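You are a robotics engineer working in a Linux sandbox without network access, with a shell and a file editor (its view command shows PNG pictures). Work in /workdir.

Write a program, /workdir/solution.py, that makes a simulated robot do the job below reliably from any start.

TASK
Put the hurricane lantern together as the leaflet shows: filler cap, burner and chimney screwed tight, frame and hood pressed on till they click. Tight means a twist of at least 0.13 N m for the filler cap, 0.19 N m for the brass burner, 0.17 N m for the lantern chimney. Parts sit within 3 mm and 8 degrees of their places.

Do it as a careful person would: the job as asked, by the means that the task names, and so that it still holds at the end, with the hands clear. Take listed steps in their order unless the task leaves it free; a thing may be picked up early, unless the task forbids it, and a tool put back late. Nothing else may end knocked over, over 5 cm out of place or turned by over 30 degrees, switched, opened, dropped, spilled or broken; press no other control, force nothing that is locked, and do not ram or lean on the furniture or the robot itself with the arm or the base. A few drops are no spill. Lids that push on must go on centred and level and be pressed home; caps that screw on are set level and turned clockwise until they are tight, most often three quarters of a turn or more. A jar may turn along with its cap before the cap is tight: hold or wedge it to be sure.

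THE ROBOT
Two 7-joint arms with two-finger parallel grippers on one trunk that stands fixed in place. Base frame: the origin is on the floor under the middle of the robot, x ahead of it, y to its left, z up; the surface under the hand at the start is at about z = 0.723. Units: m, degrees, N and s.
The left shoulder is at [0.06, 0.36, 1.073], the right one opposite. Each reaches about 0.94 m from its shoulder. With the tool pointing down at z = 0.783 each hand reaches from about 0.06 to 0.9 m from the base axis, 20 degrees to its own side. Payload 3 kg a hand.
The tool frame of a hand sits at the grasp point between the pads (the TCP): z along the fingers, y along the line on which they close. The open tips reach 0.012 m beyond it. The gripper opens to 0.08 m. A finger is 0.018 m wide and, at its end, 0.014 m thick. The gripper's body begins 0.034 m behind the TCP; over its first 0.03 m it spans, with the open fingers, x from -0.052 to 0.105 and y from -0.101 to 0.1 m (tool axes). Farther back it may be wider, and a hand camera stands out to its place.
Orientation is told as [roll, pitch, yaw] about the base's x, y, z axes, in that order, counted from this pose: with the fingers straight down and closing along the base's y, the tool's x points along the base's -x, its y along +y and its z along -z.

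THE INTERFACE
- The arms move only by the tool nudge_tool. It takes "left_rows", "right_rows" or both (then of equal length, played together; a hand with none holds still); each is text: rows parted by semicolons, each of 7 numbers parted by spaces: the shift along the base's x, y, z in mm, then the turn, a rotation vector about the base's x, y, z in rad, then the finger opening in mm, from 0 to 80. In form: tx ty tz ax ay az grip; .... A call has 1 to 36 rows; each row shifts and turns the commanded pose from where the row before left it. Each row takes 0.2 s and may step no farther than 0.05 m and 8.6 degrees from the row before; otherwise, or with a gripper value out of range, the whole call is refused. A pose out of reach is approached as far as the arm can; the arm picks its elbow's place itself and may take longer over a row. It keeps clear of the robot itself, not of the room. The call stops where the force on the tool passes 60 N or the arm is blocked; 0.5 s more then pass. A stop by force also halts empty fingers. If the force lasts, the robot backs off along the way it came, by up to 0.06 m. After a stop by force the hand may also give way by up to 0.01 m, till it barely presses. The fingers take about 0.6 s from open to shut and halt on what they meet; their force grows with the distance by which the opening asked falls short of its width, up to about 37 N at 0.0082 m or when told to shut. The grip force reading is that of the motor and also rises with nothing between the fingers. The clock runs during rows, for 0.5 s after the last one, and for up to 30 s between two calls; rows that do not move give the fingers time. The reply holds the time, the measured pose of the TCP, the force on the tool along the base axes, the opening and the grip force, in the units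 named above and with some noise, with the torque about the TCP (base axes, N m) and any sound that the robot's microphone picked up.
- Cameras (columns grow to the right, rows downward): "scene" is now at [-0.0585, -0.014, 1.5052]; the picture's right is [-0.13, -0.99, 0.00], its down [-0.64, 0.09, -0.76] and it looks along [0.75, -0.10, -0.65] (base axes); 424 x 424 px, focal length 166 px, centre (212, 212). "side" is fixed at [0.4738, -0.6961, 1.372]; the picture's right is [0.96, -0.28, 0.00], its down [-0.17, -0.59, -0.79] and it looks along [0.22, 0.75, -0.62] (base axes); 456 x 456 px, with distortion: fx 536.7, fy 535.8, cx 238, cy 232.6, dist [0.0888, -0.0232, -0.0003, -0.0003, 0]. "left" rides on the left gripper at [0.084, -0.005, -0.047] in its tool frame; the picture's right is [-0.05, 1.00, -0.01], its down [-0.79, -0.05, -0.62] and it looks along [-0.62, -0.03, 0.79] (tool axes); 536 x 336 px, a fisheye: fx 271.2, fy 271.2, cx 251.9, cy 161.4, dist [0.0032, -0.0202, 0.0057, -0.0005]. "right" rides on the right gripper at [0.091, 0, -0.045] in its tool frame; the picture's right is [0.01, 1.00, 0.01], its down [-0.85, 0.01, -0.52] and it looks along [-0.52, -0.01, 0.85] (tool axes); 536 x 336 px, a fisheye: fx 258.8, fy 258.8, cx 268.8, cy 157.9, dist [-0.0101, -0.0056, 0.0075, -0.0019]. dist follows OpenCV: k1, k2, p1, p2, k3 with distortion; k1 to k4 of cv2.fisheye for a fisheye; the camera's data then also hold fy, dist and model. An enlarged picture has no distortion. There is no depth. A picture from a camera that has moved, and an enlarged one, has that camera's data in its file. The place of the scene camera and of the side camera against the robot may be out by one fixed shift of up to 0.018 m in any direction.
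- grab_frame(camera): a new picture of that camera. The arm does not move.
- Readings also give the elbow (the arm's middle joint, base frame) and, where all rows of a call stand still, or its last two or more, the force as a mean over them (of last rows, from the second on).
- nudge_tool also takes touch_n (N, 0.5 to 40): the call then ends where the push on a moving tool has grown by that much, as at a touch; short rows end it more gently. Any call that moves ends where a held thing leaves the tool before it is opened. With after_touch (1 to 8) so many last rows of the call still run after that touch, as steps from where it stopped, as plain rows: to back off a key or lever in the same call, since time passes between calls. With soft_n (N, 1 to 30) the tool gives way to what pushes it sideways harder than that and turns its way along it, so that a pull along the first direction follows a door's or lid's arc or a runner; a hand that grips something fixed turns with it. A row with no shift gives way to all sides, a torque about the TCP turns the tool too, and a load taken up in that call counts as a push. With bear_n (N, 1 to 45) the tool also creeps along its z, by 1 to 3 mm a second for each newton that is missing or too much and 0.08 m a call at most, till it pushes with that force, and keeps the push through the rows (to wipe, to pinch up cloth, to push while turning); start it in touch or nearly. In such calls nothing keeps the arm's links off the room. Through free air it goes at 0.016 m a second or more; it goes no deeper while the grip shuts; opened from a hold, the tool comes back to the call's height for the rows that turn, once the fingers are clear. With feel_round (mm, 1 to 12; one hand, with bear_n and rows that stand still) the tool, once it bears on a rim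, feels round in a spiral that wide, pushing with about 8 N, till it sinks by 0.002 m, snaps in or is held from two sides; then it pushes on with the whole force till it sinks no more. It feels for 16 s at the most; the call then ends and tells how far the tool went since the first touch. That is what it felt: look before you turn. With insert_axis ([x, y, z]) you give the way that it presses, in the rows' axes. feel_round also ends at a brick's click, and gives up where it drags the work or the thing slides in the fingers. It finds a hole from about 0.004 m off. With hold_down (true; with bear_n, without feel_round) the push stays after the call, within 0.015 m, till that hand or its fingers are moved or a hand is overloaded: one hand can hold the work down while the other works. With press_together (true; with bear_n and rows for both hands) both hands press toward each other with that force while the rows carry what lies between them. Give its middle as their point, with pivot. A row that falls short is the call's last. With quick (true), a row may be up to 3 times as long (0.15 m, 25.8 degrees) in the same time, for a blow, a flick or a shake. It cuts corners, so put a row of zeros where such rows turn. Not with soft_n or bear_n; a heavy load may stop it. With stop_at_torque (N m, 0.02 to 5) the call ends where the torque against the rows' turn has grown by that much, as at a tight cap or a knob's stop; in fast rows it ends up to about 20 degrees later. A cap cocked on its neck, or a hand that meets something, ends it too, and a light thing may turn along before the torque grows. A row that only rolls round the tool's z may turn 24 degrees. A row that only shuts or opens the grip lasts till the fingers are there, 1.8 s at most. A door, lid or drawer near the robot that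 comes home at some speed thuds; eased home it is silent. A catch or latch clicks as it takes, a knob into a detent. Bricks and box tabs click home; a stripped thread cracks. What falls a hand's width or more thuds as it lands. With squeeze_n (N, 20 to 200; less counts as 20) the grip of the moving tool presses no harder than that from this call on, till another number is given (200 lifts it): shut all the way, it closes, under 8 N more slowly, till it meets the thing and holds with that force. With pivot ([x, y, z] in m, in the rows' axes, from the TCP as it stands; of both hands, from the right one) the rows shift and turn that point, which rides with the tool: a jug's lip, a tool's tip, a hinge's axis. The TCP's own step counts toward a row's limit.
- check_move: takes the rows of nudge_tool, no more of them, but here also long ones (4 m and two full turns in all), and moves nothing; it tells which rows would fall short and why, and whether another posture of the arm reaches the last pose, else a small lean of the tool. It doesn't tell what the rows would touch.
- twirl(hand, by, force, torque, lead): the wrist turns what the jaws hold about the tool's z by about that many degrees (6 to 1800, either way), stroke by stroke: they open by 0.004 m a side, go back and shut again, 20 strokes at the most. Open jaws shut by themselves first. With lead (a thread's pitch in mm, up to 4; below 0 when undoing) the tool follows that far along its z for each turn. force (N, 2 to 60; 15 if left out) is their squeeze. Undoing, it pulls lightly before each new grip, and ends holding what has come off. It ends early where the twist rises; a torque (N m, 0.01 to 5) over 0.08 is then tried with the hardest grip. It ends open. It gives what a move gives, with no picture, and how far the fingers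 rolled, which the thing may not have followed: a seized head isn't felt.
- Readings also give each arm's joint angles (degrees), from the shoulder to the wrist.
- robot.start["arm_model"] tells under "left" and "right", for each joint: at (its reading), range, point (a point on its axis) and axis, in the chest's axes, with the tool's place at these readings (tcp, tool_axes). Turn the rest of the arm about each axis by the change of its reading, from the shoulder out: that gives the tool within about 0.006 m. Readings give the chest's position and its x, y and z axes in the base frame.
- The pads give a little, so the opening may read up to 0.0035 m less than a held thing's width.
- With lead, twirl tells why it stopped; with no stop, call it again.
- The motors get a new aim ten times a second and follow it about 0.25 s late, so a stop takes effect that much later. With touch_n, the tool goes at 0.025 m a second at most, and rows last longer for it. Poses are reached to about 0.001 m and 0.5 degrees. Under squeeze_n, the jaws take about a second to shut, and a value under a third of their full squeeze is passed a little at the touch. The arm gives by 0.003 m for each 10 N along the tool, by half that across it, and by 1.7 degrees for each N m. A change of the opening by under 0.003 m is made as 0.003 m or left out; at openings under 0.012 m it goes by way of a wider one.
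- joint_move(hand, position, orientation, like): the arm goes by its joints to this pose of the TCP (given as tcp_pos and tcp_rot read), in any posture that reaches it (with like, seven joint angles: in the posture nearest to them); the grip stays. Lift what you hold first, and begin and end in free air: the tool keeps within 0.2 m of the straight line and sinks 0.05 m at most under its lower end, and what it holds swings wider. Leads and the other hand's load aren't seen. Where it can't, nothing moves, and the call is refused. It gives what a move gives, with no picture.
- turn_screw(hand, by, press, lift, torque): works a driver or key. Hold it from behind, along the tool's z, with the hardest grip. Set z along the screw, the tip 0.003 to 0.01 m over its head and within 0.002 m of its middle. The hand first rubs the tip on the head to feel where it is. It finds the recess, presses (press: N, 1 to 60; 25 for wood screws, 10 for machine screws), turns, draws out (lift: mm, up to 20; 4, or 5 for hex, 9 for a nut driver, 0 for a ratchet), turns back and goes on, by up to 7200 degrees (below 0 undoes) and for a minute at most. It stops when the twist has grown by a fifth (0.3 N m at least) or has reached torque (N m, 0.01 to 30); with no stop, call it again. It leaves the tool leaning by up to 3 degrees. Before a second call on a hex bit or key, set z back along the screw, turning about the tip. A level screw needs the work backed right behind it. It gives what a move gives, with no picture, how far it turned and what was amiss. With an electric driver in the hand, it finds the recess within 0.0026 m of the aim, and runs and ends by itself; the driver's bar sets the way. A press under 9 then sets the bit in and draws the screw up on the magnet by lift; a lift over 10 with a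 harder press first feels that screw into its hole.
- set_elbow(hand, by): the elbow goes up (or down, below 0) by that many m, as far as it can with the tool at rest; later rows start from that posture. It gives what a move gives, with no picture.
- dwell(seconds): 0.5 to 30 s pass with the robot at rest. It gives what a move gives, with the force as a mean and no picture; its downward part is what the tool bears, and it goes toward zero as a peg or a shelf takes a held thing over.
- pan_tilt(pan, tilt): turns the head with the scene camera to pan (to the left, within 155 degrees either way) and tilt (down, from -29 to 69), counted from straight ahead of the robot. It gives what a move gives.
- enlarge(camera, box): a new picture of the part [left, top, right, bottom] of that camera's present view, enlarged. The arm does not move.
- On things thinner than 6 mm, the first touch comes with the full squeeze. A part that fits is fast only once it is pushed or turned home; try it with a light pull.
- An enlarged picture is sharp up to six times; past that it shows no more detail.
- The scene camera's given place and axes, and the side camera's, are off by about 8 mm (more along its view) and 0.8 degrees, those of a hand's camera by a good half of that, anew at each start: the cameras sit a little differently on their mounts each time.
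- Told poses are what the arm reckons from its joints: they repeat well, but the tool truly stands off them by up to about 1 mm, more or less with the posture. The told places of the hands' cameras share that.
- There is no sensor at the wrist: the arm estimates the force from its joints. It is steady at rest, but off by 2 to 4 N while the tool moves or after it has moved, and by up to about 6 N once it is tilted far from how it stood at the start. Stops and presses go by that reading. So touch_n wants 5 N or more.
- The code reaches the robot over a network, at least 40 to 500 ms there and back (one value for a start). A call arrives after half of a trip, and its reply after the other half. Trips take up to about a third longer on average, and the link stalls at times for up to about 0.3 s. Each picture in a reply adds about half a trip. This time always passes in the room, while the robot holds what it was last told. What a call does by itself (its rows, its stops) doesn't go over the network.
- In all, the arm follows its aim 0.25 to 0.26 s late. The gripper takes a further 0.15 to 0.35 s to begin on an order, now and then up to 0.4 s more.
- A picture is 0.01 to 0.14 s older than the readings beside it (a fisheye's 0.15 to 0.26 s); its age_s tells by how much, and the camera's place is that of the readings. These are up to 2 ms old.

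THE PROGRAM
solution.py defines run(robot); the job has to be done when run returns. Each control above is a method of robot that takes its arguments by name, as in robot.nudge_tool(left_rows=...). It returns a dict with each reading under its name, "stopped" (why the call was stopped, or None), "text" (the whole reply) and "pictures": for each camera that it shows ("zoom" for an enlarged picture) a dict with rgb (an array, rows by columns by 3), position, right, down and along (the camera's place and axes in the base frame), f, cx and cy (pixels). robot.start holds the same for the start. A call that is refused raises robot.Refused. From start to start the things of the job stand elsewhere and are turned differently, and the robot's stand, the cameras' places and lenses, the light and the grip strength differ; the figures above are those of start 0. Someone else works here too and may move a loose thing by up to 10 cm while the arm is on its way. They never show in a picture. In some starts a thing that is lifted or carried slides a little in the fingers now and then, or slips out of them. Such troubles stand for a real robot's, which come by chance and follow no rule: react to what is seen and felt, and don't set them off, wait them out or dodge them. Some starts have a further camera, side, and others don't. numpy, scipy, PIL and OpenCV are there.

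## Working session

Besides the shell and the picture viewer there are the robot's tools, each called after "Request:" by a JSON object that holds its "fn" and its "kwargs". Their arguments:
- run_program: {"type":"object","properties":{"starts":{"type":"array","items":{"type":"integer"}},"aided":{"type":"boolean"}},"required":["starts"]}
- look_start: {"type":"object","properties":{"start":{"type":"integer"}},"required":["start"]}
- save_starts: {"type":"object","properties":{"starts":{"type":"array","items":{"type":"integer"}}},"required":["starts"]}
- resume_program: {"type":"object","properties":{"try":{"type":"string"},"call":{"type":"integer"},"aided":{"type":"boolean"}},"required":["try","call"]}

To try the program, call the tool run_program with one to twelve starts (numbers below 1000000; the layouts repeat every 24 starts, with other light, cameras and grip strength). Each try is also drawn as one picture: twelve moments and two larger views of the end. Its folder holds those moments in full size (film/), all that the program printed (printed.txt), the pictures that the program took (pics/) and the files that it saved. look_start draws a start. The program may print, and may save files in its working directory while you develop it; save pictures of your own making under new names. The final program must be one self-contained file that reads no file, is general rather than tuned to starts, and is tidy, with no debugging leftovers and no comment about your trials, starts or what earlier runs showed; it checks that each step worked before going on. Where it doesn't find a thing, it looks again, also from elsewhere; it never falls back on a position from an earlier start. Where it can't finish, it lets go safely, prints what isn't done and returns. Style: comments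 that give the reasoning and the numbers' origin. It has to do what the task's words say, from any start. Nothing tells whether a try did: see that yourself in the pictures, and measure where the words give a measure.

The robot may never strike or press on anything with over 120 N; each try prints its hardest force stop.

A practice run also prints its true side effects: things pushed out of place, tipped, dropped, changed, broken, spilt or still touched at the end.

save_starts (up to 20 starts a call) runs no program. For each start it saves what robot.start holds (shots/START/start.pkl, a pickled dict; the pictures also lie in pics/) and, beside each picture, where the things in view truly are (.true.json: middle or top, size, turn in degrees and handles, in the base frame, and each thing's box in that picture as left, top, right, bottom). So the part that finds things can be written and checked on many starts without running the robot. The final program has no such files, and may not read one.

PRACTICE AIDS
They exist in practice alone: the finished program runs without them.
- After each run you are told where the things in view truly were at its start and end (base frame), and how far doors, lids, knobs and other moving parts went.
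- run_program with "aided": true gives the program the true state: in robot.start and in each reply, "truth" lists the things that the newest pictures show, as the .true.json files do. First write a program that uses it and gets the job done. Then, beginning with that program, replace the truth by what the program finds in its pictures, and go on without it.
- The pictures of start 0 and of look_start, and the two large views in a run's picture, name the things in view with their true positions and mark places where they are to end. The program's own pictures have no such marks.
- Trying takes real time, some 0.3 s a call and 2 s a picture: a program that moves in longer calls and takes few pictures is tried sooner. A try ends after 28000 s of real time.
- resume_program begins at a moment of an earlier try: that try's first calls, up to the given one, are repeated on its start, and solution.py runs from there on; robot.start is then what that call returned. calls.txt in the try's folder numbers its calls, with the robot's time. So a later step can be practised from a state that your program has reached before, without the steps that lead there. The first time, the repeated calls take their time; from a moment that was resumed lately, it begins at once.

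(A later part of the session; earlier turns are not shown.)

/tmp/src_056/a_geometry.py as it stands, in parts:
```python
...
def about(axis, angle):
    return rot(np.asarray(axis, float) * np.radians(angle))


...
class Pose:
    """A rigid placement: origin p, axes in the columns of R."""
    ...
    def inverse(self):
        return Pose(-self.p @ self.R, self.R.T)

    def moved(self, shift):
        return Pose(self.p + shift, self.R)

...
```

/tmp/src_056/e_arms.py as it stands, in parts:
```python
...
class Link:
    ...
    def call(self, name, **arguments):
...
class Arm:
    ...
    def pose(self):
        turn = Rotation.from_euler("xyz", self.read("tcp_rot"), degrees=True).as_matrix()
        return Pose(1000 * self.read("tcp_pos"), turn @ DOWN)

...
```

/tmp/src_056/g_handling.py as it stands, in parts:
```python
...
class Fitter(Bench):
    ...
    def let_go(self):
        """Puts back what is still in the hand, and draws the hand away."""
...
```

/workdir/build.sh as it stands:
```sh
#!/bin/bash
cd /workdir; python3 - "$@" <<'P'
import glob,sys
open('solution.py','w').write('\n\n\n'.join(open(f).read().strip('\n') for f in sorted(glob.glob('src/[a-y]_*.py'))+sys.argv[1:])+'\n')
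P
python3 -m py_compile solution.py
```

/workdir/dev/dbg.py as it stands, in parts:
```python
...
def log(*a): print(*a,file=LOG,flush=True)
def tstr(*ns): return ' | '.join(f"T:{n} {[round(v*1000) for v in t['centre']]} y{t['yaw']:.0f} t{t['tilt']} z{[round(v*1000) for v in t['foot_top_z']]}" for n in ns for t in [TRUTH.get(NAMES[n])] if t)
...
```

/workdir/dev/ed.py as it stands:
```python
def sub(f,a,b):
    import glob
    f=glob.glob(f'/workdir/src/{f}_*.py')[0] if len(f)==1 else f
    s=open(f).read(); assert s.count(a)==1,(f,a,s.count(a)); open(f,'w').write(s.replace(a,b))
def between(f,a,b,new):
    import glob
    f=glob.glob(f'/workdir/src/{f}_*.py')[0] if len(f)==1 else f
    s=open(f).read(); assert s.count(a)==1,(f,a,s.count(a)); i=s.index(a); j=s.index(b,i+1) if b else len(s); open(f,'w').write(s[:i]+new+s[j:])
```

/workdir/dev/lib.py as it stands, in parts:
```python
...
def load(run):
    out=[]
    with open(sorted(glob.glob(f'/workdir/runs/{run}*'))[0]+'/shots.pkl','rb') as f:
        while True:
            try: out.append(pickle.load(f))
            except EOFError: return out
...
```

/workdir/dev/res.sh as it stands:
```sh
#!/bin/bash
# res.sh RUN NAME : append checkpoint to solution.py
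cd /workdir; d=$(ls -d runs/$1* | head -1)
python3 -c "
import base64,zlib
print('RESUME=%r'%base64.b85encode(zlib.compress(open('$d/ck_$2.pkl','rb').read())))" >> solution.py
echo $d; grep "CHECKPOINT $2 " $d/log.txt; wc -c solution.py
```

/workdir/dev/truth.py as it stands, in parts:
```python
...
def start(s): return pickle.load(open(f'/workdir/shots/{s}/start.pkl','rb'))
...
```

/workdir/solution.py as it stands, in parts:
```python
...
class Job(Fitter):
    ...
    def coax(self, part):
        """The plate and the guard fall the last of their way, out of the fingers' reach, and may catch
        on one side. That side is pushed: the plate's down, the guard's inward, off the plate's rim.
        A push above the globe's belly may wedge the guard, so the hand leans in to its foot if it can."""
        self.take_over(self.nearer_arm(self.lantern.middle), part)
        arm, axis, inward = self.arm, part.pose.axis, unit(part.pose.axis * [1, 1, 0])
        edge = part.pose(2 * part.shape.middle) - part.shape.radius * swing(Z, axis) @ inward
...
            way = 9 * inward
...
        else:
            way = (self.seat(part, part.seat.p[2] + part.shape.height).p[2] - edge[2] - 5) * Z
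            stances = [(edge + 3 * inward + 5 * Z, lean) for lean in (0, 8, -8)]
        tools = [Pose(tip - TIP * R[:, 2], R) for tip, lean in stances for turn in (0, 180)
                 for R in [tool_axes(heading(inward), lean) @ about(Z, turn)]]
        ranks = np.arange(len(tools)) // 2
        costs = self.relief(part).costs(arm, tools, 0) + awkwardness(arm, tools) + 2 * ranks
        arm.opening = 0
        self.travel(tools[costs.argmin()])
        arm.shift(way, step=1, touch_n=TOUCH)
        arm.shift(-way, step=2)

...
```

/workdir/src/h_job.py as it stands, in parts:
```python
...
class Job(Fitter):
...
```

```bash
cd /workdir; d=$(ls -dt runs/* | head -1); echo $d; grep -E "^<<|!!|PUSH|Trace|Error" $d/log.txt | cut -c1-200
```

```text
runs/055_start144
<< inspect guard high askew off [ 2.  -4.2  3.5] tilt 5.6 T:tank [745, -32, 752] y-90 t0 z[729, 775] | T:guard [746, -34, 815] y-124 t6 z[785, 844]
<< find_parts guard none | frame 1 t75/75 | chimney 1 t0/0 | hood 1 t0/0
<< inspect guard high askew off [ 1.9 -4.2  3.4] tilt 5.6 T:tank [745, -32, 752] y-90 t0 z[729, 775] | T:guard [746, -34, 815] y-124 t6 z[785, 844]
<< inspect guard high askew off [ 2.  -4.2  3.4] tilt 5.6 T:tank [745, -32, 752] y-90 t0 z[729, 775] | T:guard [746, -34, 815] y-124 t6 z[785, 844]
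   PUSH False T:plate [745, -33, 789] y72 t0 z[785, 793] | T:globe [746, -33, 823] y-123 t0 z[788, 859] | T:guard [745, -32, 814] y-124 t5 z[786, 842]
   PUSH False T:plate [745, -33, 789] y72 t0 z[785, 793] | T:globe [746, -33, 823] y-123 t0 z[788, 859] | T:guard [745, -32, 814] y-124 t5 z[786, 842]
<< inspect guard high askew off [ 0.6 -2.   2.9] tilt 4.5 T:tank [745, -32, 752] y-90 t0 z[729, 775] | T:guard [745, -32, 814] y-124 t5 z[786, 842]
   PUSH False T:plate [745, -33, 789] y72 t0 z[785, 793] | T:globe [746, -32, 823] y-123 t0 z[788, 859] | T:guard [746, -32, 811] y-123 t0 z[787, 835]
   PUSH False T:plate [745, -33, 789] y72 t0 z[785, 793] | T:globe [746, -32, 823] y-123 t0 z[788, 859] | T:guard [746, -32, 811] y-123 t0 z[787, 835]
<< inspect guard high home off [ 0.6 -0.5 -0.2] tilt 0.1 T:tank [745, -32, 752] y-90 t0 z[729, 775] | T:guard [746, -32, 811] y-123 t0 z[787, 835]
<< plan right lean 40 cost 1.7 w35  from tilt 75 T:frame [658, -250, 748] y-167 t75 z[705, 791]
<< inspect frame high home off [ 0.2  0.1 -0.5] tilt 0.2 T:tank [746, -32, 752] y-90 t0 z[729, 775] | T:frame [746, -32, 818] y90 t0 z[761, 875]
```

```bash
cd /workdir && cat > dev/e_.py <<'P'
from ed import *
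sub('h','''        if part.name == "guard":  # the fingers meet it after 4 mm, and it drops in after 3 more
            way = 9 * inward
            stances = [(edge - 12.5 * inward - (41 if lean > 0 else 6) * axis, lean) for lean in (30, 20, 10, 0, -8)]
''','''        if part.name == "guard":  # the fingers meet it after 3.5 mm, and it drops in after 3 to 5 more
            way = 9 * inward
            stances = [(edge - 11.5 * inward - 41 * axis, lean) for lean in (30, 20, 10)]
            stances += [(edge - 12.5 * inward - 6 * axis, lean) for lean in (0, -8)]
''')
P
cd dev && python3 e_.py; cd .. && ./build.sh && wc -l solution.py && awk 'length>120' solution.py | wc -l; grep -n -i -E "truth|dbg|debug|open\(|pickle|resume|imwrite|start [0-9]" solution.py; sed -n '/def coax/,/def inspect/p' solution.py; cp solution.py /tmp/solution_056.py; rm -rf /tmp/src_056; cp -r src /tmp/src_056
```

```text
2056 solution.py
0
    def coax(self, part):
        """The plate and the guard fall the last of their way, out of the fingers' reach, and may catch
        on one side. That side is pushed: the plate's down, the guard's inward, off the plate's rim.
        A push above the globe's belly may wedge the guard, so the hand leans in to its foot if it can."""
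        self.take_over(self.nearer_arm(self.lantern.middle), part)
        arm, axis, inward = self.arm, part.pose.axis, unit(part.pose.axis * [1, 1, 0])
        edge = part.pose(2 * part.shape.middle) - part.shape.radius * swing(Z, axis) @ inward
        if part.name == "guard":  # the fingers meet it after 3.5 mm, and it drops in after 3 to 5 more
            way = 9 * inward
            stances = [(edge - 11.5 * inward - 41 * axis, lean) for lean in (30, 20, 10)]
            stances += [(edge - 12.5 * inward - 6 * axis, lean) for lean in (0, -8)]
        else:
            way = (self.seat(part, part.seat.p[2] + part.shape.height).p[2] - edge[2] - 5) * Z
            stances = [(edge + 3 * inward + 5 * Z, lean) for lean in (0, 8, -8)]
        tools = [Pose(tip - TIP * R[:, 2], R) for tip, lean in stances for turn in (0, 180)
                 for R in [tool_axes(heading(inward), lean) @ about(Z, turn)]]
        ranks = np.arange(len(tools)) // 2
        costs = self.relief(part).costs(arm, tools, 0) + awkwardness(arm, tools) + 2 * ranks
        arm.opening = 0
        self.travel(tools[costs.argmin()])
        arm.shift(way, step=1, touch_n=TOUCH)
        arm.shift(-way, step=2)

    def inspect(self, part, leeway=2.0):
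```

Request:
{"fn": "run_program", "kwargs": {"starts": [147,148,149,150,151,152,153,154,155,156]}}

```text
start 147: the program ran to its end; ended at 1380 s after 738 calls; force stops 0; side effects: none; picture: runs/056_start147/film.png
truly, at the start (base frame, m): lantern tank middle [0.778, 0.093, 0.758], turned -98.0 degrees; wick holder middle [0.678, 0.332, 0.761], turned -114.0 degrees; burner cone middle [0.642, 0.004, 0.759], turned 168.0 degrees; globe plate middle [0.794, 0.365, 0.751], turned 35.0 degrees; glass globe middle [0.752, -0.059, 0.771], turned 23.0 degrees; wire guard middle [0.92, -0.184, 0.756], turned 163.0 degrees; filler cap middle [0.558, 0.277, 0.736], turned -31.0 degrees; brass burner middle [0.56, 0.14, 0.744], turned 103.0 degrees; lantern frame middle [0.734, -0.185, 0.754], turned -75.0 degrees; lantern chimney middle [0.744, 0.191, 0.751], turned -111.0 degrees; lantern hood middle [0.645, 0.272, 0.749], turned -166.0 degrees; yellow baby t-shirt middle [0.815, -0.37, 0.765], its own corners (two of the hem, then the upper outer ends) [[0.782, -0.392, 0.739], [0.763, -0.329, 0.734], [0.769, -0.313, 0.733], [0.884, -0.415, 0.733]], the middle of its top edge [0.801, -0.335, 0.766], 21% lying open; pink washing basket middle [0.809, -0.365, 0.757], turned -86.0 degrees; teal pile middle [0.74, 0.571, 0.779], turned -86.0 degrees; folded baby t-shirt middle [0.747, 0.57, 0.759], turned -85.0 degrees; grey felt board middle [0.755, 0.101, 0.751], turned -88.0 degrees
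truly, at the end (base frame, m): lantern tank middle [0.728, 0.07, 0.758], turned -88.0 degrees; wick holder middle [0.728, 0.07, 0.787], turned -82.0 degrees; burner cone middle [0.728, 0.071, 0.791], turned 128.0 degrees; globe plate middle [0.728, 0.071, 0.795], turned 8.0 degrees; glass globe middle [0.728, 0.07, 0.83], turned 23.0 degrees; wire guard middle [0.728, 0.071, 0.817], turned -156.0 degrees; filler cap middle [0.687, 0.068, 0.774], turned 49.0 degrees; brass burner middle [0.728, 0.07, 0.782], turned -106.0 degrees; lantern frame middle [0.728, 0.07, 0.824], turned 92.0 degrees; lantern chimney middle [0.728, 0.07, 0.89], turned -151.0 degrees; lantern hood middle [0.728, 0.07, 0.912], turned -178.0 degrees; teal pile middle [0.74, 0.571, 0.779], turned -86.0 degrees; folded baby t-shirt middle [0.747, 0.57, 0.759], turned -85.0 degrees; folded baby t-shirt middle [0.742, 0.571, 0.739], turned -87.0 degrees; yellow baby t-shirt middle [0.815, -0.37, 0.765], its own corners (two of the hem, then the upper outer ends) [[0.782, -0.392, 0.739], [0.763, -0.329, 0.734], [0.769, -0.313, 0.733], [0.884, -0.415, 0.733]], the middle of its top edge [0.801, -0.335, 0.766], 21% lying open
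guard: stopped in row 4 (right hand): the held thing left the tool; the commanded pose is now the measured one
The lantern is together.

start 148: the program ran to its end; ended at 1354 s after 667 calls; force stops 0; side effects: none; picture: runs/056_start148/film.png
truly, at the start (base frame, m): lantern tank middle [0.791, 0.069, 0.75], turned -88.0 degrees; wick holder middle [0.644, 0.401, 0.746], turned -16.0 degrees; burner cone middle [0.759, -0.075, 0.751], turned 28.0 degrees; globe plate middle [0.793, 0.331, 0.742], turned -31.0 degrees; glass globe middle [0.845, -0.079, 0.763], turned -144.0 degrees; wire guard middle [0.853, -0.215, 0.75], turned 12.0 degrees; filler cap middle [0.677, 0.098, 0.734], turned 137.0 degrees; brass burner middle [0.607, 0.256, 0.74], turned 130.0 degrees; lantern frame middle [0.677, -0.188, 0.744], turned 159.0 degrees; lantern chimney middle [0.845, 0.231, 0.743], turned -173.0 degrees; lantern hood middle [0.583, 0.139, 0.734], turned -12.0 degrees; grey felt board middle [0.763, 0.064, 0.742], turned -86.0 degrees; teal pile middle [0.755, 0.534, 0.77], turned -86.0 degrees; folded baby t-shirt middle [0.762, 0.532, 0.75], turned -86.0 degrees; yellow baby t-shirt middle [0.823, -0.408, 0.756], its own corners (two of the hem, then the upper outer ends) [[0.791, -0.43, 0.731], [0.772, -0.367, 0.726], [0.778, -0.351, 0.725], [0.892, -0.453, 0.725]], the middle of its top edge [0.809, -0.373, 0.758], 21% lying open; folded baby t-shirt middle [0.758, 0.534, 0.73], turned -87.0 degrees
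truly, at the end (base frame, m): lantern tank middle [0.695, -0.006, 0.75], turned -98.0 degrees; wick holder middle [0.694, -0.005, 0.779], turned 127.0 degrees; burner cone middle [0.695, -0.005, 0.783], turned 91.0 degrees; globe plate middle [0.695, -0.005, 0.788], turned -73.0 degrees; glass globe middle [0.694, -0.005, 0.822], turned -140.0 degrees; wire guard middle [0.694, -0.005, 0.81], turned -45.0 degrees; filler cap middle [0.655, 0.0, 0.766], turned -97.0 degrees; brass burner middle [0.695, -0.006, 0.774], turned -128.0 degrees; lantern frame middle [0.695, -0.006, 0.817], turned 82.0 degrees; lantern chimney middle [0.695, -0.006, 0.883], turned -92.0 degrees; lantern hood middle [0.695, -0.006, 0.905], turned -21.0 degrees; teal pile middle [0.755, 0.534, 0.77], turned -86.0 degrees; folded baby t-shirt middle [0.762, 0.532, 0.75], turned -86.0 degrees; folded baby t-shirt middle [0.758, 0.534, 0.73], turned -87.0 degrees
The lantern is together.

start 149: the program ran to its end; ended at 1463 s after 747 calls; force stops 0; side effects: none; picture: runs/056_start149/film.png
truly, at the start (base frame, m): lantern tank middle [0.766, 0.124, 0.755], turned -115.0 degrees; wick holder middle [0.671, 0.381, 0.758], turned 117.0 degrees; burner cone middle [0.652, 0.075, 0.756], turned 10.0 degrees; globe plate middle [0.77, 0.381, 0.748], turned 18.0 degrees; glass globe middle [0.807, -0.072, 0.768], turned 116.0 degrees; wire guard middle [0.888, -0.169, 0.754], turned 179.0 degrees; filler cap middle [0.696, 0.253, 0.74], turned -109.0 degrees; brass burner middle [0.549, 0.182, 0.741], turned -53.0 degrees; lantern frame middle [0.659, -0.064, 0.751], turned 168.0 degrees; lantern chimney middle [0.81, 0.208, 0.748], turned -77.0 degrees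; lantern hood middle [0.542, 0.026, 0.74], turned -73.0 degrees; yellow baby t-shirt middle [0.779, -0.355, 0.762], its own corners (two of the hem, then the upper outer ends) [[0.746, -0.376, 0.737], [0.729, -0.313, 0.731], [0.735, -0.296, 0.731], [0.846, -0.403, 0.731]], the middle of its top edge [0.766, -0.319, 0.764], 21% lying open; pink washing basket middle [0.773, -0.35, 0.755], turned -88.0 degrees; grey felt board middle [0.732, 0.119, 0.748], turned -88.0 degrees
truly, at the end (base frame, m): lantern tank middle [0.754, 0.093, 0.755], turned -80.0 degrees; wick holder middle [0.753, 0.094, 0.784], turned 82.0 degrees; burner cone middle [0.753, 0.094, 0.788], turned 14.0 degrees; globe plate middle [0.754, 0.093, 0.792], turned 10.0 degrees; glass globe middle [0.753, 0.093, 0.826], turned 146.0 degrees; wire guard middle [0.753, 0.094, 0.814], turned -165.0 degrees; filler cap middle [0.714, 0.086, 0.771], turned -3.0 degrees; brass burner middle [0.754, 0.093, 0.779], turned -55.0 degrees; lantern frame middle [0.754, 0.093, 0.821], turned 100.0 degrees; lantern chimney middle [0.754, 0.093, 0.886], turned 60.0 degrees; lantern hood middle [0.754, 0.093, 0.909], turned -63.0 degrees; teal pile middle [0.739, 0.588, 0.776], turned -88.0 degrees; yellow baby t-shirt middle [0.779, -0.355, 0.762], its own corners (two of the hem, then the upper outer ends) [[0.746, -0.376, 0.737], [0.729, -0.313, 0.731], [0.735, -0.296, 0.731], [0.846, -0.403, 0.731]], the middle of its top edge [0.766, -0.319, 0.764], 21% lying open; folded baby t-shirt middle [0.746, 0.586, 0.756], turned -87.0 degrees; pink washing basket middle [0.773, -0.35, 0.755], turned -88.0 degrees; folded baby t-shirt middle [0.741, 0.588, 0.736], turned -89.0 degrees
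plate: stopped in row 6 (left hand): the held thing left the tool; the commanded pose is now the measured one
The lantern is together.

start 150: the program ran to its end; ended at 1523 s after 698 calls; force stops 0; side effects: none; picture: runs/056_start150/film.png
truly, at the start (base frame, m): lantern tank middle [0.787, 0.105, 0.749], turned 2.0 degrees; wick holder middle [0.81, 0.228, 0.752], turned -45.0 degrees; burner cone middle [0.667, 0.009, 0.75], turned 69.0 degrees; globe plate middle [0.83, 0.319, 0.742], turned 170.0 degrees; glass globe middle [0.794, -0.07, 0.762], turned -44.0 degrees; wire guard middle [0.844, -0.225, 0.75], turned 150.0 degrees; filler cap middle [0.604, -0.141, 0.727], turned 145.0 degrees; brass burner middle [0.602, 0.236, 0.735], turned -21.0 degrees; lantern frame middle [0.717, -0.137, 0.784], turned -49.0 degrees; lantern chimney middle [0.904, 0.253, 0.742], turned -83.0 degrees; lantern hood middle [0.67, 0.156, 0.74], turned -79.0 degrees; yellow baby t-shirt middle [0.813, -0.432, 0.756], its own corners (two of the hem, then the upper outer ends) [[0.78, -0.453, 0.73], [0.764, -0.389, 0.725], [0.771, -0.373, 0.724], [0.879, -0.481, 0.724]], the middle of its top edge [0.801, -0.396, 0.757], 21% lying open
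truly, at the end (base frame, m): lantern tank middle [0.734, 0.07, 0.749], turned -80.0 degrees; wick holder middle [0.734, 0.07, 0.778], turned -65.0 degrees; burner cone middle [0.735, 0.07, 0.782], turned 4.0 degrees; globe plate middle [0.735, 0.07, 0.787], turned 149.0 degrees; glass globe middle [0.735, 0.07, 0.821], turned -20.0 degrees; wire guard middle [0.734, 0.07, 0.809], turned 179.0 degrees; filler cap middle [0.694, 0.062, 0.765], turned 3.0 degrees; brass burner middle [0.734, 0.07, 0.773], turned -48.0 degrees; lantern frame middle [0.734, 0.07, 0.816], turned -80.0 degrees; lantern chimney middle [0.734, 0.07, 0.882], turned 78.0 degrees; lantern hood middle [0.734, 0.07, 0.904], turned -84.0 degrees; teal pile middle [0.789, 0.511, 0.77], turned -89.0 degrees; folded baby t-shirt middle [0.796, 0.51, 0.749], turned -88.0 degrees; yellow baby t-shirt middle [0.813, -0.432, 0.756], its own corners (two of the hem, then the upper outer ends) [[0.78, -0.453, 0.73], [0.764, -0.389, 0.725], [0.771, -0.373, 0.724], [0.879, -0.481, 0.724]], the middle of its top edge [0.801, -0.396, 0.757], 21% lying open
tank: stopped in row 6 (left hand): the held thing left the tool; the commanded pose is now the measured one
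burner: it has been moved
The lantern is together.

start 151: the program ran to its end; ended at 1316 s after 623 calls; force stops 0; side effects: none; picture: runs/056_start151/film.png
truly, at the start (base frame, m): lantern tank middle [0.808, 0.106, 0.757], turned -28.0 degrees; wick holder middle [0.773, 0.379, 0.76], turned -134.0 degrees; burner cone middle [0.691, 0.036, 0.758], turned 153.0 degrees; globe plate middle [0.842, 0.358, 0.749], turned -73.0 degrees; glass globe middle [0.825, -0.028, 0.77], turned -127.0 degrees; wire guard middle [0.881, -0.15, 0.757], turned -79.0 degrees; filler cap middle [0.762, 0.234, 0.74], turned -32.0 degrees; brass burner middle [0.673, 0.246, 0.748], turned -122.0 degrees; lantern frame middle [0.68, -0.14, 0.749], turned 79.0 degrees; lantern chimney middle [0.818, 0.254, 0.749], turned 48.0 degrees; lantern hood middle [0.608, 0.043, 0.74], turned 161.0 degrees; grey felt board middle [0.796, 0.082, 0.749], turned -89.0 degrees; teal pile middle [0.813, 0.551, 0.776], turned -89.0 degrees
truly, at the end (base frame, m): lantern tank middle [0.723, 0.146, 0.757], turned -85.0 degrees; wick holder middle [0.723, 0.146, 0.787], turned -174.0 degrees; burner cone middle [0.722, 0.147, 0.791], turned 172.0 degrees; globe plate middle [0.723, 0.146, 0.796], turned -116.0 degrees; glass globe middle [0.723, 0.146, 0.832], turned -126.0 degrees; wire guard middle [0.723, 0.146, 0.819], turned -80.0 degrees; filler cap middle [0.681, 0.142, 0.774], turned -74.0 degrees; brass burner middle [0.723, 0.146, 0.782], turned -161.0 degrees; lantern frame middle [0.723, 0.146, 0.826], turned 95.0 degrees; lantern chimney middle [0.723, 0.146, 0.895], turned -168.0 degrees; lantern hood middle [0.723, 0.146, 0.919], turned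 151.0 degrees
The lantern is together.

start 152: the program ran to its end; ended at 1861 s after 781 calls; force stops 0; side effects: hl frame on the floor; picture: runs/056_start152/film.png
truly, at the start (base frame, m): lantern tank middle [0.785, 0.066, 0.745], turned -98.0 degrees; wick holder middle [0.722, 0.437, 0.748], turned 42.0 degrees; burner cone middle [0.753, -0.04, 0.746], turned 141.0 degrees; globe plate middle [0.829, 0.359, 0.737], turned -120.0 degrees; glass globe middle [0.705, -0.198, 0.758], turned -87.0 degrees; wire guard middle [0.86, -0.188, 0.745], turned 152.0 degrees; filler cap middle [0.718, 0.279, 0.728], turned -151.0 degrees; brass burner middle [0.574, 0.077, 0.73], turned 46.0 degrees; lantern frame middle [0.614, -0.118, 0.737], turned 92.0 degrees; lantern chimney middle [0.847, 0.191, 0.737], turned 136.0 degrees; lantern hood middle [0.668, 0.222, 0.736], turned -68.0 degrees; yellow baby t-shirt middle [0.737, -0.388, 0.75], its own corners (two of the hem, then the upper outer ends) [[0.702, -0.405, 0.725], [0.693, -0.34, 0.72], [0.702, -0.325, 0.719], [0.797, -0.444, 0.719]], the middle of its top edge [0.729, -0.352, 0.752], 21% lying open; pink washing basket middle [0.732, -0.383, 0.746], turned -96.0 degrees; grey felt board middle [0.753, 0.088, 0.737], turned -96.0 degrees
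truly, at the end (base frame, m): lantern tank middle [0.701, 0.094, 0.745], turned -75.0 degrees; wick holder middle [0.701, 0.094, 0.776], turned -48.0 degrees; burner cone middle [0.701, 0.093, 0.78], turned -164.0 degrees; globe plate middle [0.701, 0.093, 0.785], turned -134.0 degrees; glass globe middle [0.701, 0.093, 0.821], turned -75.0 degrees; wire guard middle [0.701, 0.093, 0.808], turned 157.0 degrees; filler cap middle [0.66, 0.083, 0.762], turned -108.0 degrees; brass burner middle [0.701, 0.094, 0.77], turned 148.0 degrees; lantern frame middle [0.501, -0.233, 0.014], turned 97.0 degrees; lantern chimney middle [0.847, 0.19, 0.737], turned 136.0 degrees; lantern hood middle [0.668, 0.222, 0.736], turned -68.0 degrees; yellow baby t-shirt middle [0.737, -0.388, 0.75], its own corners (two of the hem, then the upper outer ends) [[0.702, -0.405, 0.725], [0.693, -0.34, 0.72], [0.702, -0.325, 0.719], [0.797, -0.444, 0.719]], the middle of its top edge [0.729, -0.352, 0.752], 21% lying open; pink washing basket middle [0.732, -0.383, 0.746], turned -96.0 degrees
cone: it is not in the fingers as it should be
frame: stopped in row 5 (right hand): the held thing left the tool; the commanded pose is now the measured one
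frame: it is nowhere to be seen
frame: it is nowhere to be seen
frame: it is nowhere to be seen
frame: it is nowhere to be seen
frame: it is nowhere to be seen
Not put on: frame, chimney, hood

start 153: the program ran to its end; ended at 1527 s after 681 calls; force stops 0; side effects: none; picture: runs/056_start153/film.png
truly, at the start (base frame, m): lantern tank middle [0.785, -0.01, 0.746], turned -84.0 degrees; wick holder middle [0.765, 0.099, 0.749], turned 95.0 degrees; burner cone middle [0.872, 0.13, 0.747], turned 174.0 degrees; globe plate middle [0.829, 0.255, 0.739], turned 72.0 degrees; glass globe middle [0.809, -0.172, 0.759], turned 102.0 degrees; wire guard middle [0.783, -0.29, 0.747], turned 82.0 degrees; filler cap middle [0.637, -0.006, 0.73], turned 124.0 degrees; brass burner middle [0.568, -0.038, 0.732], turned -61.0 degrees; lantern frame middle [0.597, -0.234, 0.739], turned -127.0 degrees; lantern chimney middle [0.633, -0.086, 0.739], turned -57.0 degrees; lantern hood middle [0.566, 0.14, 0.731], turned -24.0 degrees; grey felt board middle [0.752, 0.003, 0.739], turned -97.0 degrees; teal pile middle [0.81, 0.453, 0.767], turned -96.0 degrees; folded baby t-shirt middle [0.817, 0.451, 0.747], turned -95.0 degrees; folded baby t-shirt middle [0.813, 0.453, 0.727], turned -97.0 degrees; yellow baby t-shirt middle [0.72, -0.486, 0.753], its own corners (two of the hem, then the upper outer ends) [[0.685, -0.502, 0.728], [0.676, -0.437, 0.722], [0.685, -0.422, 0.722], [0.78, -0.543, 0.722]], the middle of its top edge [0.713, -0.449, 0.755], 21% lying open
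truly, at the end (base frame, m): lantern tank middle [0.693, 0.06, 0.746], turned -80.0 degrees; wick holder middle [0.694, 0.061, 0.775], turned 71.0 degrees; burner cone middle [0.693, 0.06, 0.779], turned 156.0 degrees; globe plate middle [0.693, 0.06, 0.783], turned 52.0 degrees; glass globe middle [0.693, 0.06, 0.817], turned 131.0 degrees; wire guard middle [0.694, 0.06, 0.805], turned 112.0 degrees; filler cap middle [0.654, 0.054, 0.762], turned 149.0 degrees; brass burner middle [0.693, 0.06, 0.77], turned 75.0 degrees; lantern frame middle [0.693, 0.06, 0.812], turned 100.0 degrees; lantern chimney middle [0.693, 0.06, 0.877], turned 16.0 degrees; lantern hood middle [0.693, 0.06, 0.899], turned -14.0 degrees; yellow baby t-shirt middle [0.72, -0.486, 0.753], its own corners (two of the hem, then the upper outer ends) [[0.685, -0.502, 0.728], [0.676, -0.437, 0.722], [0.685, -0.422, 0.722], [0.78, -0.543, 0.722]], the middle of its top edge [0.713, -0.449, 0.755], 21% lying open; pink washing basket middle [0.715, -0.48, 0.745], turned -96.0 degrees; teal pile middle [0.81, 0.453, 0.767], turned -96.0 degrees
globe: it has been moved
The lantern is together.

start 154: the program ran to its end; ended at 1585 s after 706 calls; force stops 0; side effects: none; picture: runs/056_start154/film.png
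truly, at the start (base frame, m): lantern tank middle [0.8, -0.063, 0.757], turned 83.0 degrees; wick holder middle [0.911, 0.175, 0.753], turned -96.0 degrees; burner cone middle [0.746, 0.217, 0.758], turned 18.0 degrees; globe plate middle [0.813, 0.177, 0.749], turned -113.0 degrees; glass globe middle [0.816, -0.189, 0.769], turned -177.0 degrees; wire guard middle [0.793, -0.327, 0.757], turned 61.0 degrees; filler cap middle [0.694, -0.087, 0.741], turned -143.0 degrees; brass burner middle [0.58, -0.069, 0.742], turned 99.0 degrees; lantern frame middle [0.664, -0.349, 0.753], turned -58.0 degrees; lantern chimney middle [0.686, -0.159, 0.75], turned 21.0 degrees; lantern hood middle [0.59, 0.05, 0.741], turned -163.0 degrees; grey felt board middle [0.757, -0.08, 0.749], turned -92.0 degrees; teal pile middle [0.797, 0.387, 0.778], turned -92.0 degrees; folded baby t-shirt middle [0.804, 0.385, 0.757], turned -92.0 degrees; folded baby t-shirt middle [0.8, 0.387, 0.737], turned -93.0 degrees
truly, at the end (base frame, m): lantern tank middle [0.722, 0.04, 0.757], turned -87.0 degrees; wick holder middle [0.722, 0.04, 0.786], turned -109.0 degrees; burner cone middle [0.722, 0.039, 0.789], turned 33.0 degrees; globe plate middle [0.722, 0.039, 0.794], turned -143.0 degrees; glass globe middle [0.722, 0.039, 0.828], turned -158.0 degrees; wire guard middle [0.721, 0.039, 0.815], turned 96.0 degrees; filler cap middle [0.682, 0.038, 0.773], turned 170.0 degrees; brass burner middle [0.722, 0.04, 0.78], turned 92.0 degrees; lantern frame middle [0.722, 0.04, 0.822], turned 93.0 degrees; lantern chimney middle [0.722, 0.04, 0.887], turned 129.0 degrees; lantern hood middle [0.722, 0.04, 0.91], turned -160.0 degrees; teal pile middle [0.797, 0.387, 0.778], turned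 -92.0 degrees; yellow baby t-shirt middle [0.769, -0.557, 0.764], its own corners (two of the hem, then the upper outer ends) [[0.734, -0.575, 0.738], [0.721, -0.511, 0.733], [0.729, -0.495, 0.732], [0.832, -0.609, 0.732]], the middle of its top edge [0.759, -0.52, 0.765], 21% lying open; pink washing basket middle [0.763, -0.551, 0.756], turned -92.0 degrees; folded baby t-shirt middle [0.804, 0.385, 0.757], turned -92.0 degrees; folded baby t-shirt middle [0.8, 0.387, 0.737], turned -93.0 degrees
cone: it has been moved
The lantern is together.

start 155: the program ran to its end; ended at 1334 s after 642 calls; force stops 0; side effects: none; picture: runs/056_start155/film.png
truly, at the start (base frame, m): lantern tank middle [0.812, 0.168, 0.745], turned -115.0 degrees; wick holder middle [0.563, 0.438, 0.742], turned 54.0 degrees; burner cone middle [0.707, 0.353, 0.746], turned -19.0 degrees; globe plate middle [0.761, 0.449, 0.738], turned -10.0 degrees; glass globe middle [0.644, 0.083, 0.758], turned -93.0 degrees; wire guard middle [0.84, -0.066, 0.746], turned 158.0 degrees; filler cap middle [0.561, 0.377, 0.723], turned 139.0 degrees; brass burner middle [0.551, 0.099, 0.731], turned -169.0 degrees; lantern frame middle [0.686, -0.104, 0.741], turned 71.0 degrees; lantern chimney middle [0.667, 0.018, 0.738], turned 80.0 degrees; lantern hood middle [0.625, 0.261, 0.736], turned -148.0 degrees; yellow baby t-shirt middle [0.782, -0.286, 0.752], its own corners (two of the hem, then the upper outer ends) [[0.75, -0.308, 0.727], [0.731, -0.245, 0.721], [0.738, -0.228, 0.721], [0.85, -0.332, 0.721]], the middle of its top edge [0.769, -0.251, 0.753], 21% lying open; grey felt board middle [0.728, 0.187, 0.738], turned -87.0 degrees; pink washing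 basket middle [0.777, -0.281, 0.745], turned -87.0 degrees; lantern leaflet middle [1.017, 0.138, 0.843], turned -91.0 degrees
truly, at the end (base frame, m): lantern tank middle [0.71, 0.16, 0.745], turned -71.0 degrees; wick holder middle [0.71, 0.16, 0.774], turned 44.0 degrees; burner cone middle [0.71, 0.16, 0.778], turned -41.0 degrees; globe plate middle [0.71, 0.16, 0.782], turned -37.0 degrees; glass globe middle [0.71, 0.161, 0.816], turned -73.0 degrees; wire guard middle [0.71, 0.16, 0.804], turned 137.0 degrees; filler cap middle [0.673, 0.147, 0.761], turned 124.0 degrees; brass burner middle [0.71, 0.16, 0.769], turned -29.0 degrees; lantern frame middle [0.71, 0.16, 0.811], turned 110.0 degrees; lantern chimney middle [0.71, 0.16, 0.876], turned -3.0 degrees; lantern hood middle [0.71, 0.16, 0.898], turned -144.0 degrees; yellow baby t-shirt middle [0.782, -0.286, 0.752], its own corners (two of the hem, then the upper outer ends) [[0.75, -0.308, 0.727], [0.731, -0.245, 0.721], [0.738, -0.228, 0.721], [0.85, -0.332, 0.721]], the middle of its top edge [0.769, -0.251, 0.753], 21% lying open; teal pile middle [0.726, 0.656, 0.766], turned -87.0 degrees
The lantern is together.

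start 156: the program ran to its end; ended at 1314 s after 668 calls; force stops 0; side effects: none; picture: runs/056_start156/film.png
truly, at the start (base frame, m): lantern tank middle [0.796, 0.241, 0.753], turned -39.0 degrees; wick holder middle [0.675, 0.435, 0.755], turned -44.0 degrees; burner cone middle [0.706, 0.061, 0.754], turned -52.0 degrees; globe plate middle [0.767, 0.48, 0.745], turned 173.0 degrees; glass globe middle [0.849, 0.109, 0.766], turned -33.0 degrees; wire guard middle [0.862, -0.041, 0.753], turned 123.0 degrees; filler cap middle [0.563, 0.297, 0.729], turned 142.0 degrees; brass burner middle [0.601, 0.367, 0.744], turned -116.0 degrees; lantern frame middle [0.699, -0.05, 0.748], turned 147.0 degrees; lantern chimney middle [0.722, 0.386, 0.745], turned -4.0 degrees; lantern hood middle [0.624, 0.216, 0.743], turned 165.0 degrees; yellow baby t-shirt middle [0.827, -0.269, 0.758], its own corners (two of the hem, then the upper outer ends) [[0.795, -0.292, 0.732], [0.774, -0.231, 0.727], [0.779, -0.214, 0.726], [0.897, -0.312, 0.727]], the middle of its top edge [0.812, -0.235, 0.759], 21% lying open; pink washing basket middle [0.821, -0.265, 0.752], turned -84.0 degrees
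truly, at the end (base frame, m): lantern tank middle [0.73, 0.163, 0.753], turned -74.0 degrees; wick holder middle [0.73, 0.162, 0.783], turned -57.0 degrees; burner cone middle [0.73, 0.163, 0.787], turned -126.0 degrees; globe plate middle [0.73, 0.162, 0.792], turned 140.0 degrees; glass globe middle [0.73, 0.163, 0.828], turned -48.0 degrees; wire guard middle [0.729, 0.163, 0.815], turned 125.0 degrees; filler cap middle [0.69, 0.151, 0.769], turned -163.0 degrees; brass burner middle [0.73, 0.163, 0.778], turned 67.0 degrees; lantern frame middle [0.73, 0.163, 0.822], turned 107.0 degrees; lantern chimney middle [0.73, 0.163, 0.891], turned 159.0 degrees; lantern hood middle [0.73, 0.163, 0.915], turned 152.0 degrees; teal pile middle [0.721, 0.669, 0.772], turned -84.0 degrees
The lantern is together.
```

```bash
cd /workdir && python3 - <<'P'
import cv2,numpy as np,glob,json
d='runs/056_start152/pics/'
fs=sorted(glob.glob(d+'*_zoom.png'),key=lambda f:int(f.split('/')[-1].split('_')[0]))
print(len(fs))
sel=fs[-136:-112]
ims=[]
for f in sel:
    im=cv2.resize(cv2.imread(f),(220,220)); cv2.putText(im,f.split('/')[-1].split('_')[0],(2,14),0,0.5,(0,255,255),1); ims.append(im)
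cv2.imwrite('view/m152.png',np.vstack([np.hstack(ims[k:k+8]) for k in range(0,24,8)]))
P
```

```text
289
```

View /workdir/view/m152.png

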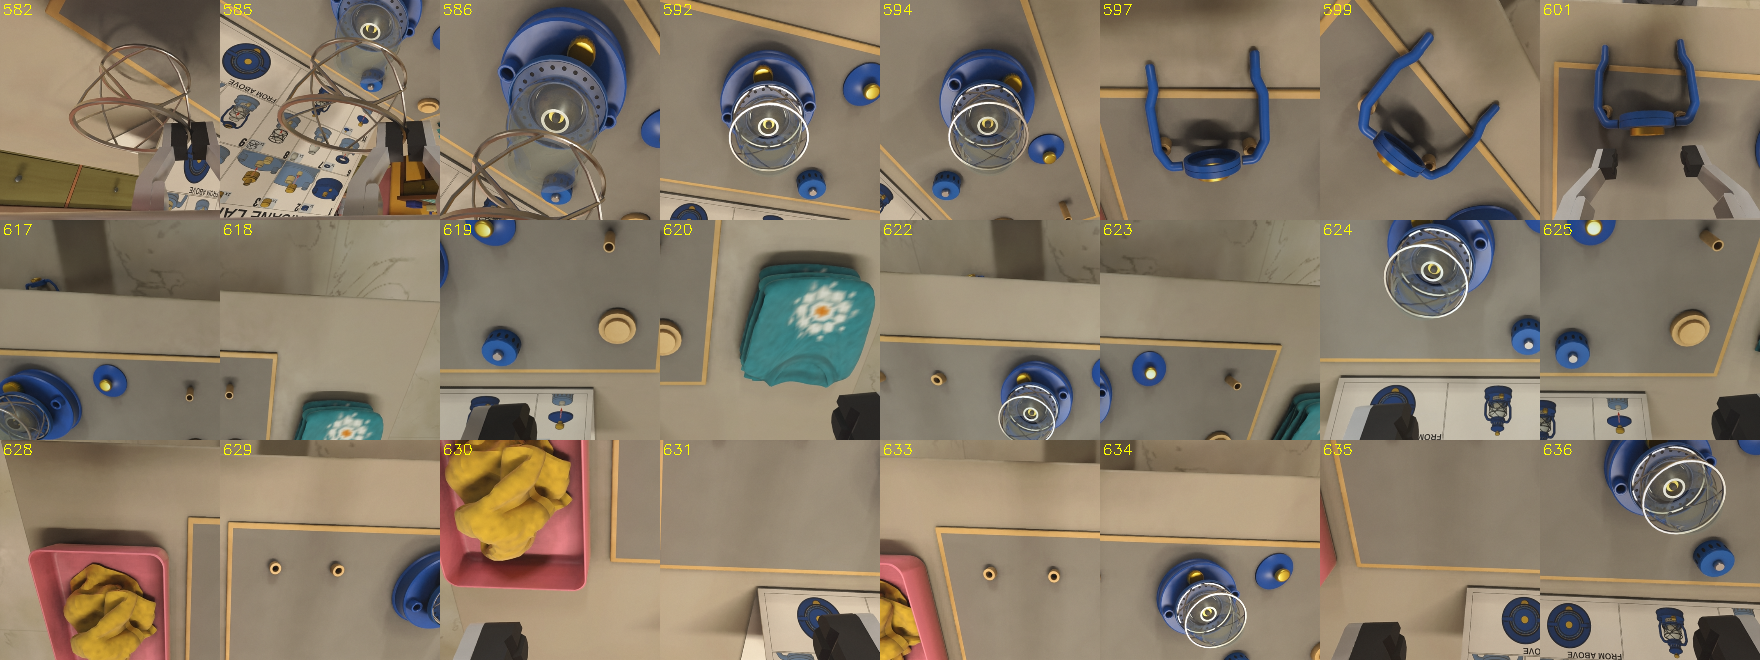

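```bash
cd /workdir && python3 - <<'P'
import glob
d='runs/056_start152/'
fs=sorted(glob.glob(d+'pics/*_zoom.png'),key=lambda f:int(f.split('/')[-1].split('_')[0]))
k=0
out=[]
for l in open(d+'calls.txt'):
    w=l.split()
    s=' '.join(w[:2]+[w[3][:5]]) if len(w)>3 else l
    if 'enlarge' in l: s+=':'+fs[k].split('/')[-1].split('_')[0]; k+=1
    out.append(s)
i=[n for n,s in enumerate(out) if s.endswith(':601')][0]
print(' | '.join(out[i-3:i+20]))
P
ls runs/056_start152/film; python3 - <<'P'
import json
j=json.load(open('/workdir/runs/056_start152/pics/601_zoom.json')); print({k:v for k,v in j.items()})
P
```

```text
543 1187.4 nudge | 544 1187.7 enlar:599 | 545 1192.3 nudge | 546 1192.6 enlar:601 | 547 1194.3 nudge | 548 1197.8 nudge | 549 1199.7 nudge | 550 1201.3 nudge | 551 1203.0 nudge | 552 1204.8 nudge | 553 1206.5 nudge | 554 1208.9 nudge | 555 1211.2 nudge | 556 1213.4 nudge | 557 1215.4 nudge | 558 1217.8 nudge | 559 1223.1 nudge | 560 1226.4 nudge | 561 1226.7 enlar:617 | 562 1227.2 enlar:618 | 563 1227.6 enlar:619 | 564 1228.2 enlar:620 | 565 1231.8 nudge
00_0s.png
01_50s.png
02_112s.png
03_188s.png
04_295s.png
05_458s.png
06_635s.png
07_871s.png
08_1080s.png
09_1335s.png
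10_1565s.png
11_1861s.png
{'position': [0.6243, -0.121, 0.8954], 'right': [0.0384, 0.9984, -0.0408], 'down': [0.9956, -0.0347, 0.0875], 'along': [0.0859, -0.0439, -0.9954], 'f': 309.6, 'cx': 237.7, 'cy': 259.0, 'age_s': 0.225}
```

```bash
cd /workdir && ls runs/*_start104/ck_frame.pkl runs/*_start80/ck_frame.pkl runs/*_start56/ck_frame.pkl 2>/dev/null; sed -n '/CHECKPOINT frame/,/>> insert frame/p' runs/040_start104/log.txt | grep -v "travel" | cut -c1-190; cat > dev/x6.py <<'P'
_move=Arm.move
def _snap(a):
    j=JOB[0]; j.link.call('grab_frame',camera='right'); j.link.call('enlarge',camera='scene',box=[190,150,300,260]); log('   SNAP',tstr('frame'),'w',a.width)
def _xmove(self,*a,**k):
    try: return _move(self,*a,**k)
    finally: _snap(self)
Arm.move=_xmove
def _xassemble(self):
    for a in self.arms: a.aim=a.pose; a.opening=min(80,a.width)
    arm=self.arm=self.arms[1]; arm.opening=0; f=self.loose[0]
    log(self.link.robot.start['text']); log(self.lantern.pose.p,f.pose.p,f.middle)
    self.lantern.pose=Pose([701,94,self.lantern.pose.p[2]],about(Z,-75))
    self.load,self.origin,self.grip=f,f.pose,f.grips[0]; f.handled=True
    self.hold=arm.pose.moved(-18*Z).inverse()@f.pose
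    _snap(arm)
    self.let_go()
    raise Halt
Job.assemble=_xassemble
P
./build.sh dev/dbg.py dev/x6.py && dev/res.sh 040_start104 frame
```

```text
runs/031_start56/ck_frame.pkl
runs/037_start80/ck_frame.pkl
runs/040_start104/ck_frame.pkl
CHECKPOINT frame call 695
>> locate frame (1881s)
 fit locate frame [ 556.5 -119.9  717.2] d [ 0.  -0.3 -0.8] tilt 71.1 yaw 91.4 sup 0.66 err[-1.4 -0.4 25.3] t71
 fit locate frame [ 556.5 -119.9  717.2] d [-0.   0.1  0.1] tilt 71.1 yaw 91.4 sup 0.66 err[-1.4 -0.4 25.3] t71
>> pick frame (1887s)
<< plan right lean 50 cost 1.3 w38  from tilt 71 T:frame [615, -118, 737] y92 t71 z[688, 787]
 fit pick frame [ 556.1 -119.6  717. ] d [-0.4  0.2 -0.2] tilt 70.8 yaw 91.5 sup 0.67 err[-1.9 -0.2 25.1] t71
  #702 pick t1345/0.8  r [ 677.3 -117.4 804.3] [ 0. 21. 1.3] F[-2.6 1.2 -0.4] Mz-0.05 w52.8 
  #703 pick t1348/4.5 {'touch_n': 6} r [ 676.9 -116.4 761.8] [ 0. 21. 1.4] F[-0.6 -0.4 1.1] Mz-0.11 w52.8 
  #704 pick t1350/8.4 {'squeeze_n': 200} r [ 676.8 -116.4 761.9] [ 0. 21. 1.4] F[-1.3 -0.4 0.8] Mz-0.13 w38.4 
  #705 pick t1352/2.9  r [ 676.9 -116.5 781.5] [ 0. 20.9 1.4] F[-1.5 0.4 -2.2] Mz-0.16 w38.4 
 fit check_hold frame [ 556.7 -119.5  736.5] d [ 0.5 -0.1  0.1] tilt 70.8 yaw 91.6 sup 0.67 err[-1.2  0.1 25.7] t71
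 fit check_hold frame [ 556.8 -119.5  736.5] d [ 0.5 -0.1  3.1] tilt 70.8 yaw 91.6 sup 0.67 err[-1.2  0.1 25.7] t71
 fit check_hold frame [ 556.8 -119.5  736.5] d [ 0.5 -0.1  6.1] tilt 70.8 yaw 91.6 sup 0.67 err[-1.2  0.1 25.7] t71
 fit check_hold frame [ 557.8 -121.   729. ] d [ 1.5 -1.6  1.6] tilt 67.6 yaw 94.6 sup 0.27 err[-1.5 -0.1 15.1] t71
 fit check_hold frame [ 556.8 -119.5  736.5] d [0. 0. 0.] tilt 70.9 yaw 91.6 sup 0.67 err[-1.2  0.1 25.7] t71
>> insert frame (1907s)
runs/040_start104
CHECKPOINT frame call 695
134519 solution.py
```

Request:
{"fn": "resume_program", "kwargs": {"try": "056_start152", "call": 550, "aided": true}}

```text
start 152: the program ran to its end; ended at 1233 s after 29 calls; force stops 0; side effects: none; picture: runs/057_start152/film.png
truly, at the start (base frame, m): lantern tank middle [0.785, 0.066, 0.745], turned -98.0 degrees; wick holder middle [0.722, 0.437, 0.748], turned 42.0 degrees; burner cone middle [0.753, -0.04, 0.746], turned 141.0 degrees; globe plate middle [0.829, 0.359, 0.737], turned -120.0 degrees; glass globe middle [0.705, -0.198, 0.758], turned -87.0 degrees; wire guard middle [0.86, -0.188, 0.745], turned 152.0 degrees; filler cap middle [0.718, 0.279, 0.728], turned -151.0 degrees; brass burner middle [0.574, 0.077, 0.73], turned 46.0 degrees; lantern frame middle [0.614, -0.118, 0.737], turned 92.0 degrees; lantern chimney middle [0.847, 0.191, 0.737], turned 136.0 degrees; lantern hood middle [0.668, 0.222, 0.736], turned -68.0 degrees; yellow baby t-shirt middle [0.737, -0.388, 0.75], its own corners (two of the hem, then the upper outer ends) [[0.702, -0.405, 0.725], [0.693, -0.34, 0.72], [0.702, -0.325, 0.719], [0.797, -0.444, 0.719]], the middle of its top edge [0.729, -0.352, 0.752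], 21% lying open; pink washing basket middle [0.732, -0.383, 0.746], turned -96.0 degrees; grey felt board middle [0.753, 0.088, 0.737], turned -96.0 degrees
truly, at the end (base frame, m): lantern tank middle [0.701, 0.094, 0.745], turned -75.0 degrees; wick holder middle [0.701, 0.094, 0.776], turned -48.0 degrees; burner cone middle [0.701, 0.093, 0.78], turned -164.0 degrees; globe plate middle [0.701, 0.093, 0.785], turned -134.0 degrees; glass globe middle [0.701, 0.093, 0.821], turned -75.0 degrees; wire guard middle [0.701, 0.093, 0.808], turned 157.0 degrees; filler cap middle [0.66, 0.083, 0.762], turned -108.0 degrees; brass burner middle [0.701, 0.094, 0.77], turned 148.0 degrees; lantern frame middle [0.597, -0.131, 0.737], turned 100.0 degrees; lantern chimney middle [0.847, 0.19, 0.737], turned 136.0 degrees; lantern hood middle [0.668, 0.222, 0.736], turned -68.0 degrees; yellow baby t-shirt middle [0.737, -0.388, 0.75], its own corners (two of the hem, then the upper outer ends) [[0.702, -0.405, 0.725], [0.693, -0.34, 0.72], [0.702, -0.325, 0.719], [0.797, -0.444, 0.719]], the middle of its top edge [0.729, -0.352, 0.752], 21% lying open; pink washing basket middle [0.732, -0.383, 0.746], turned -96.0 degrees
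calls 724 1897s
```

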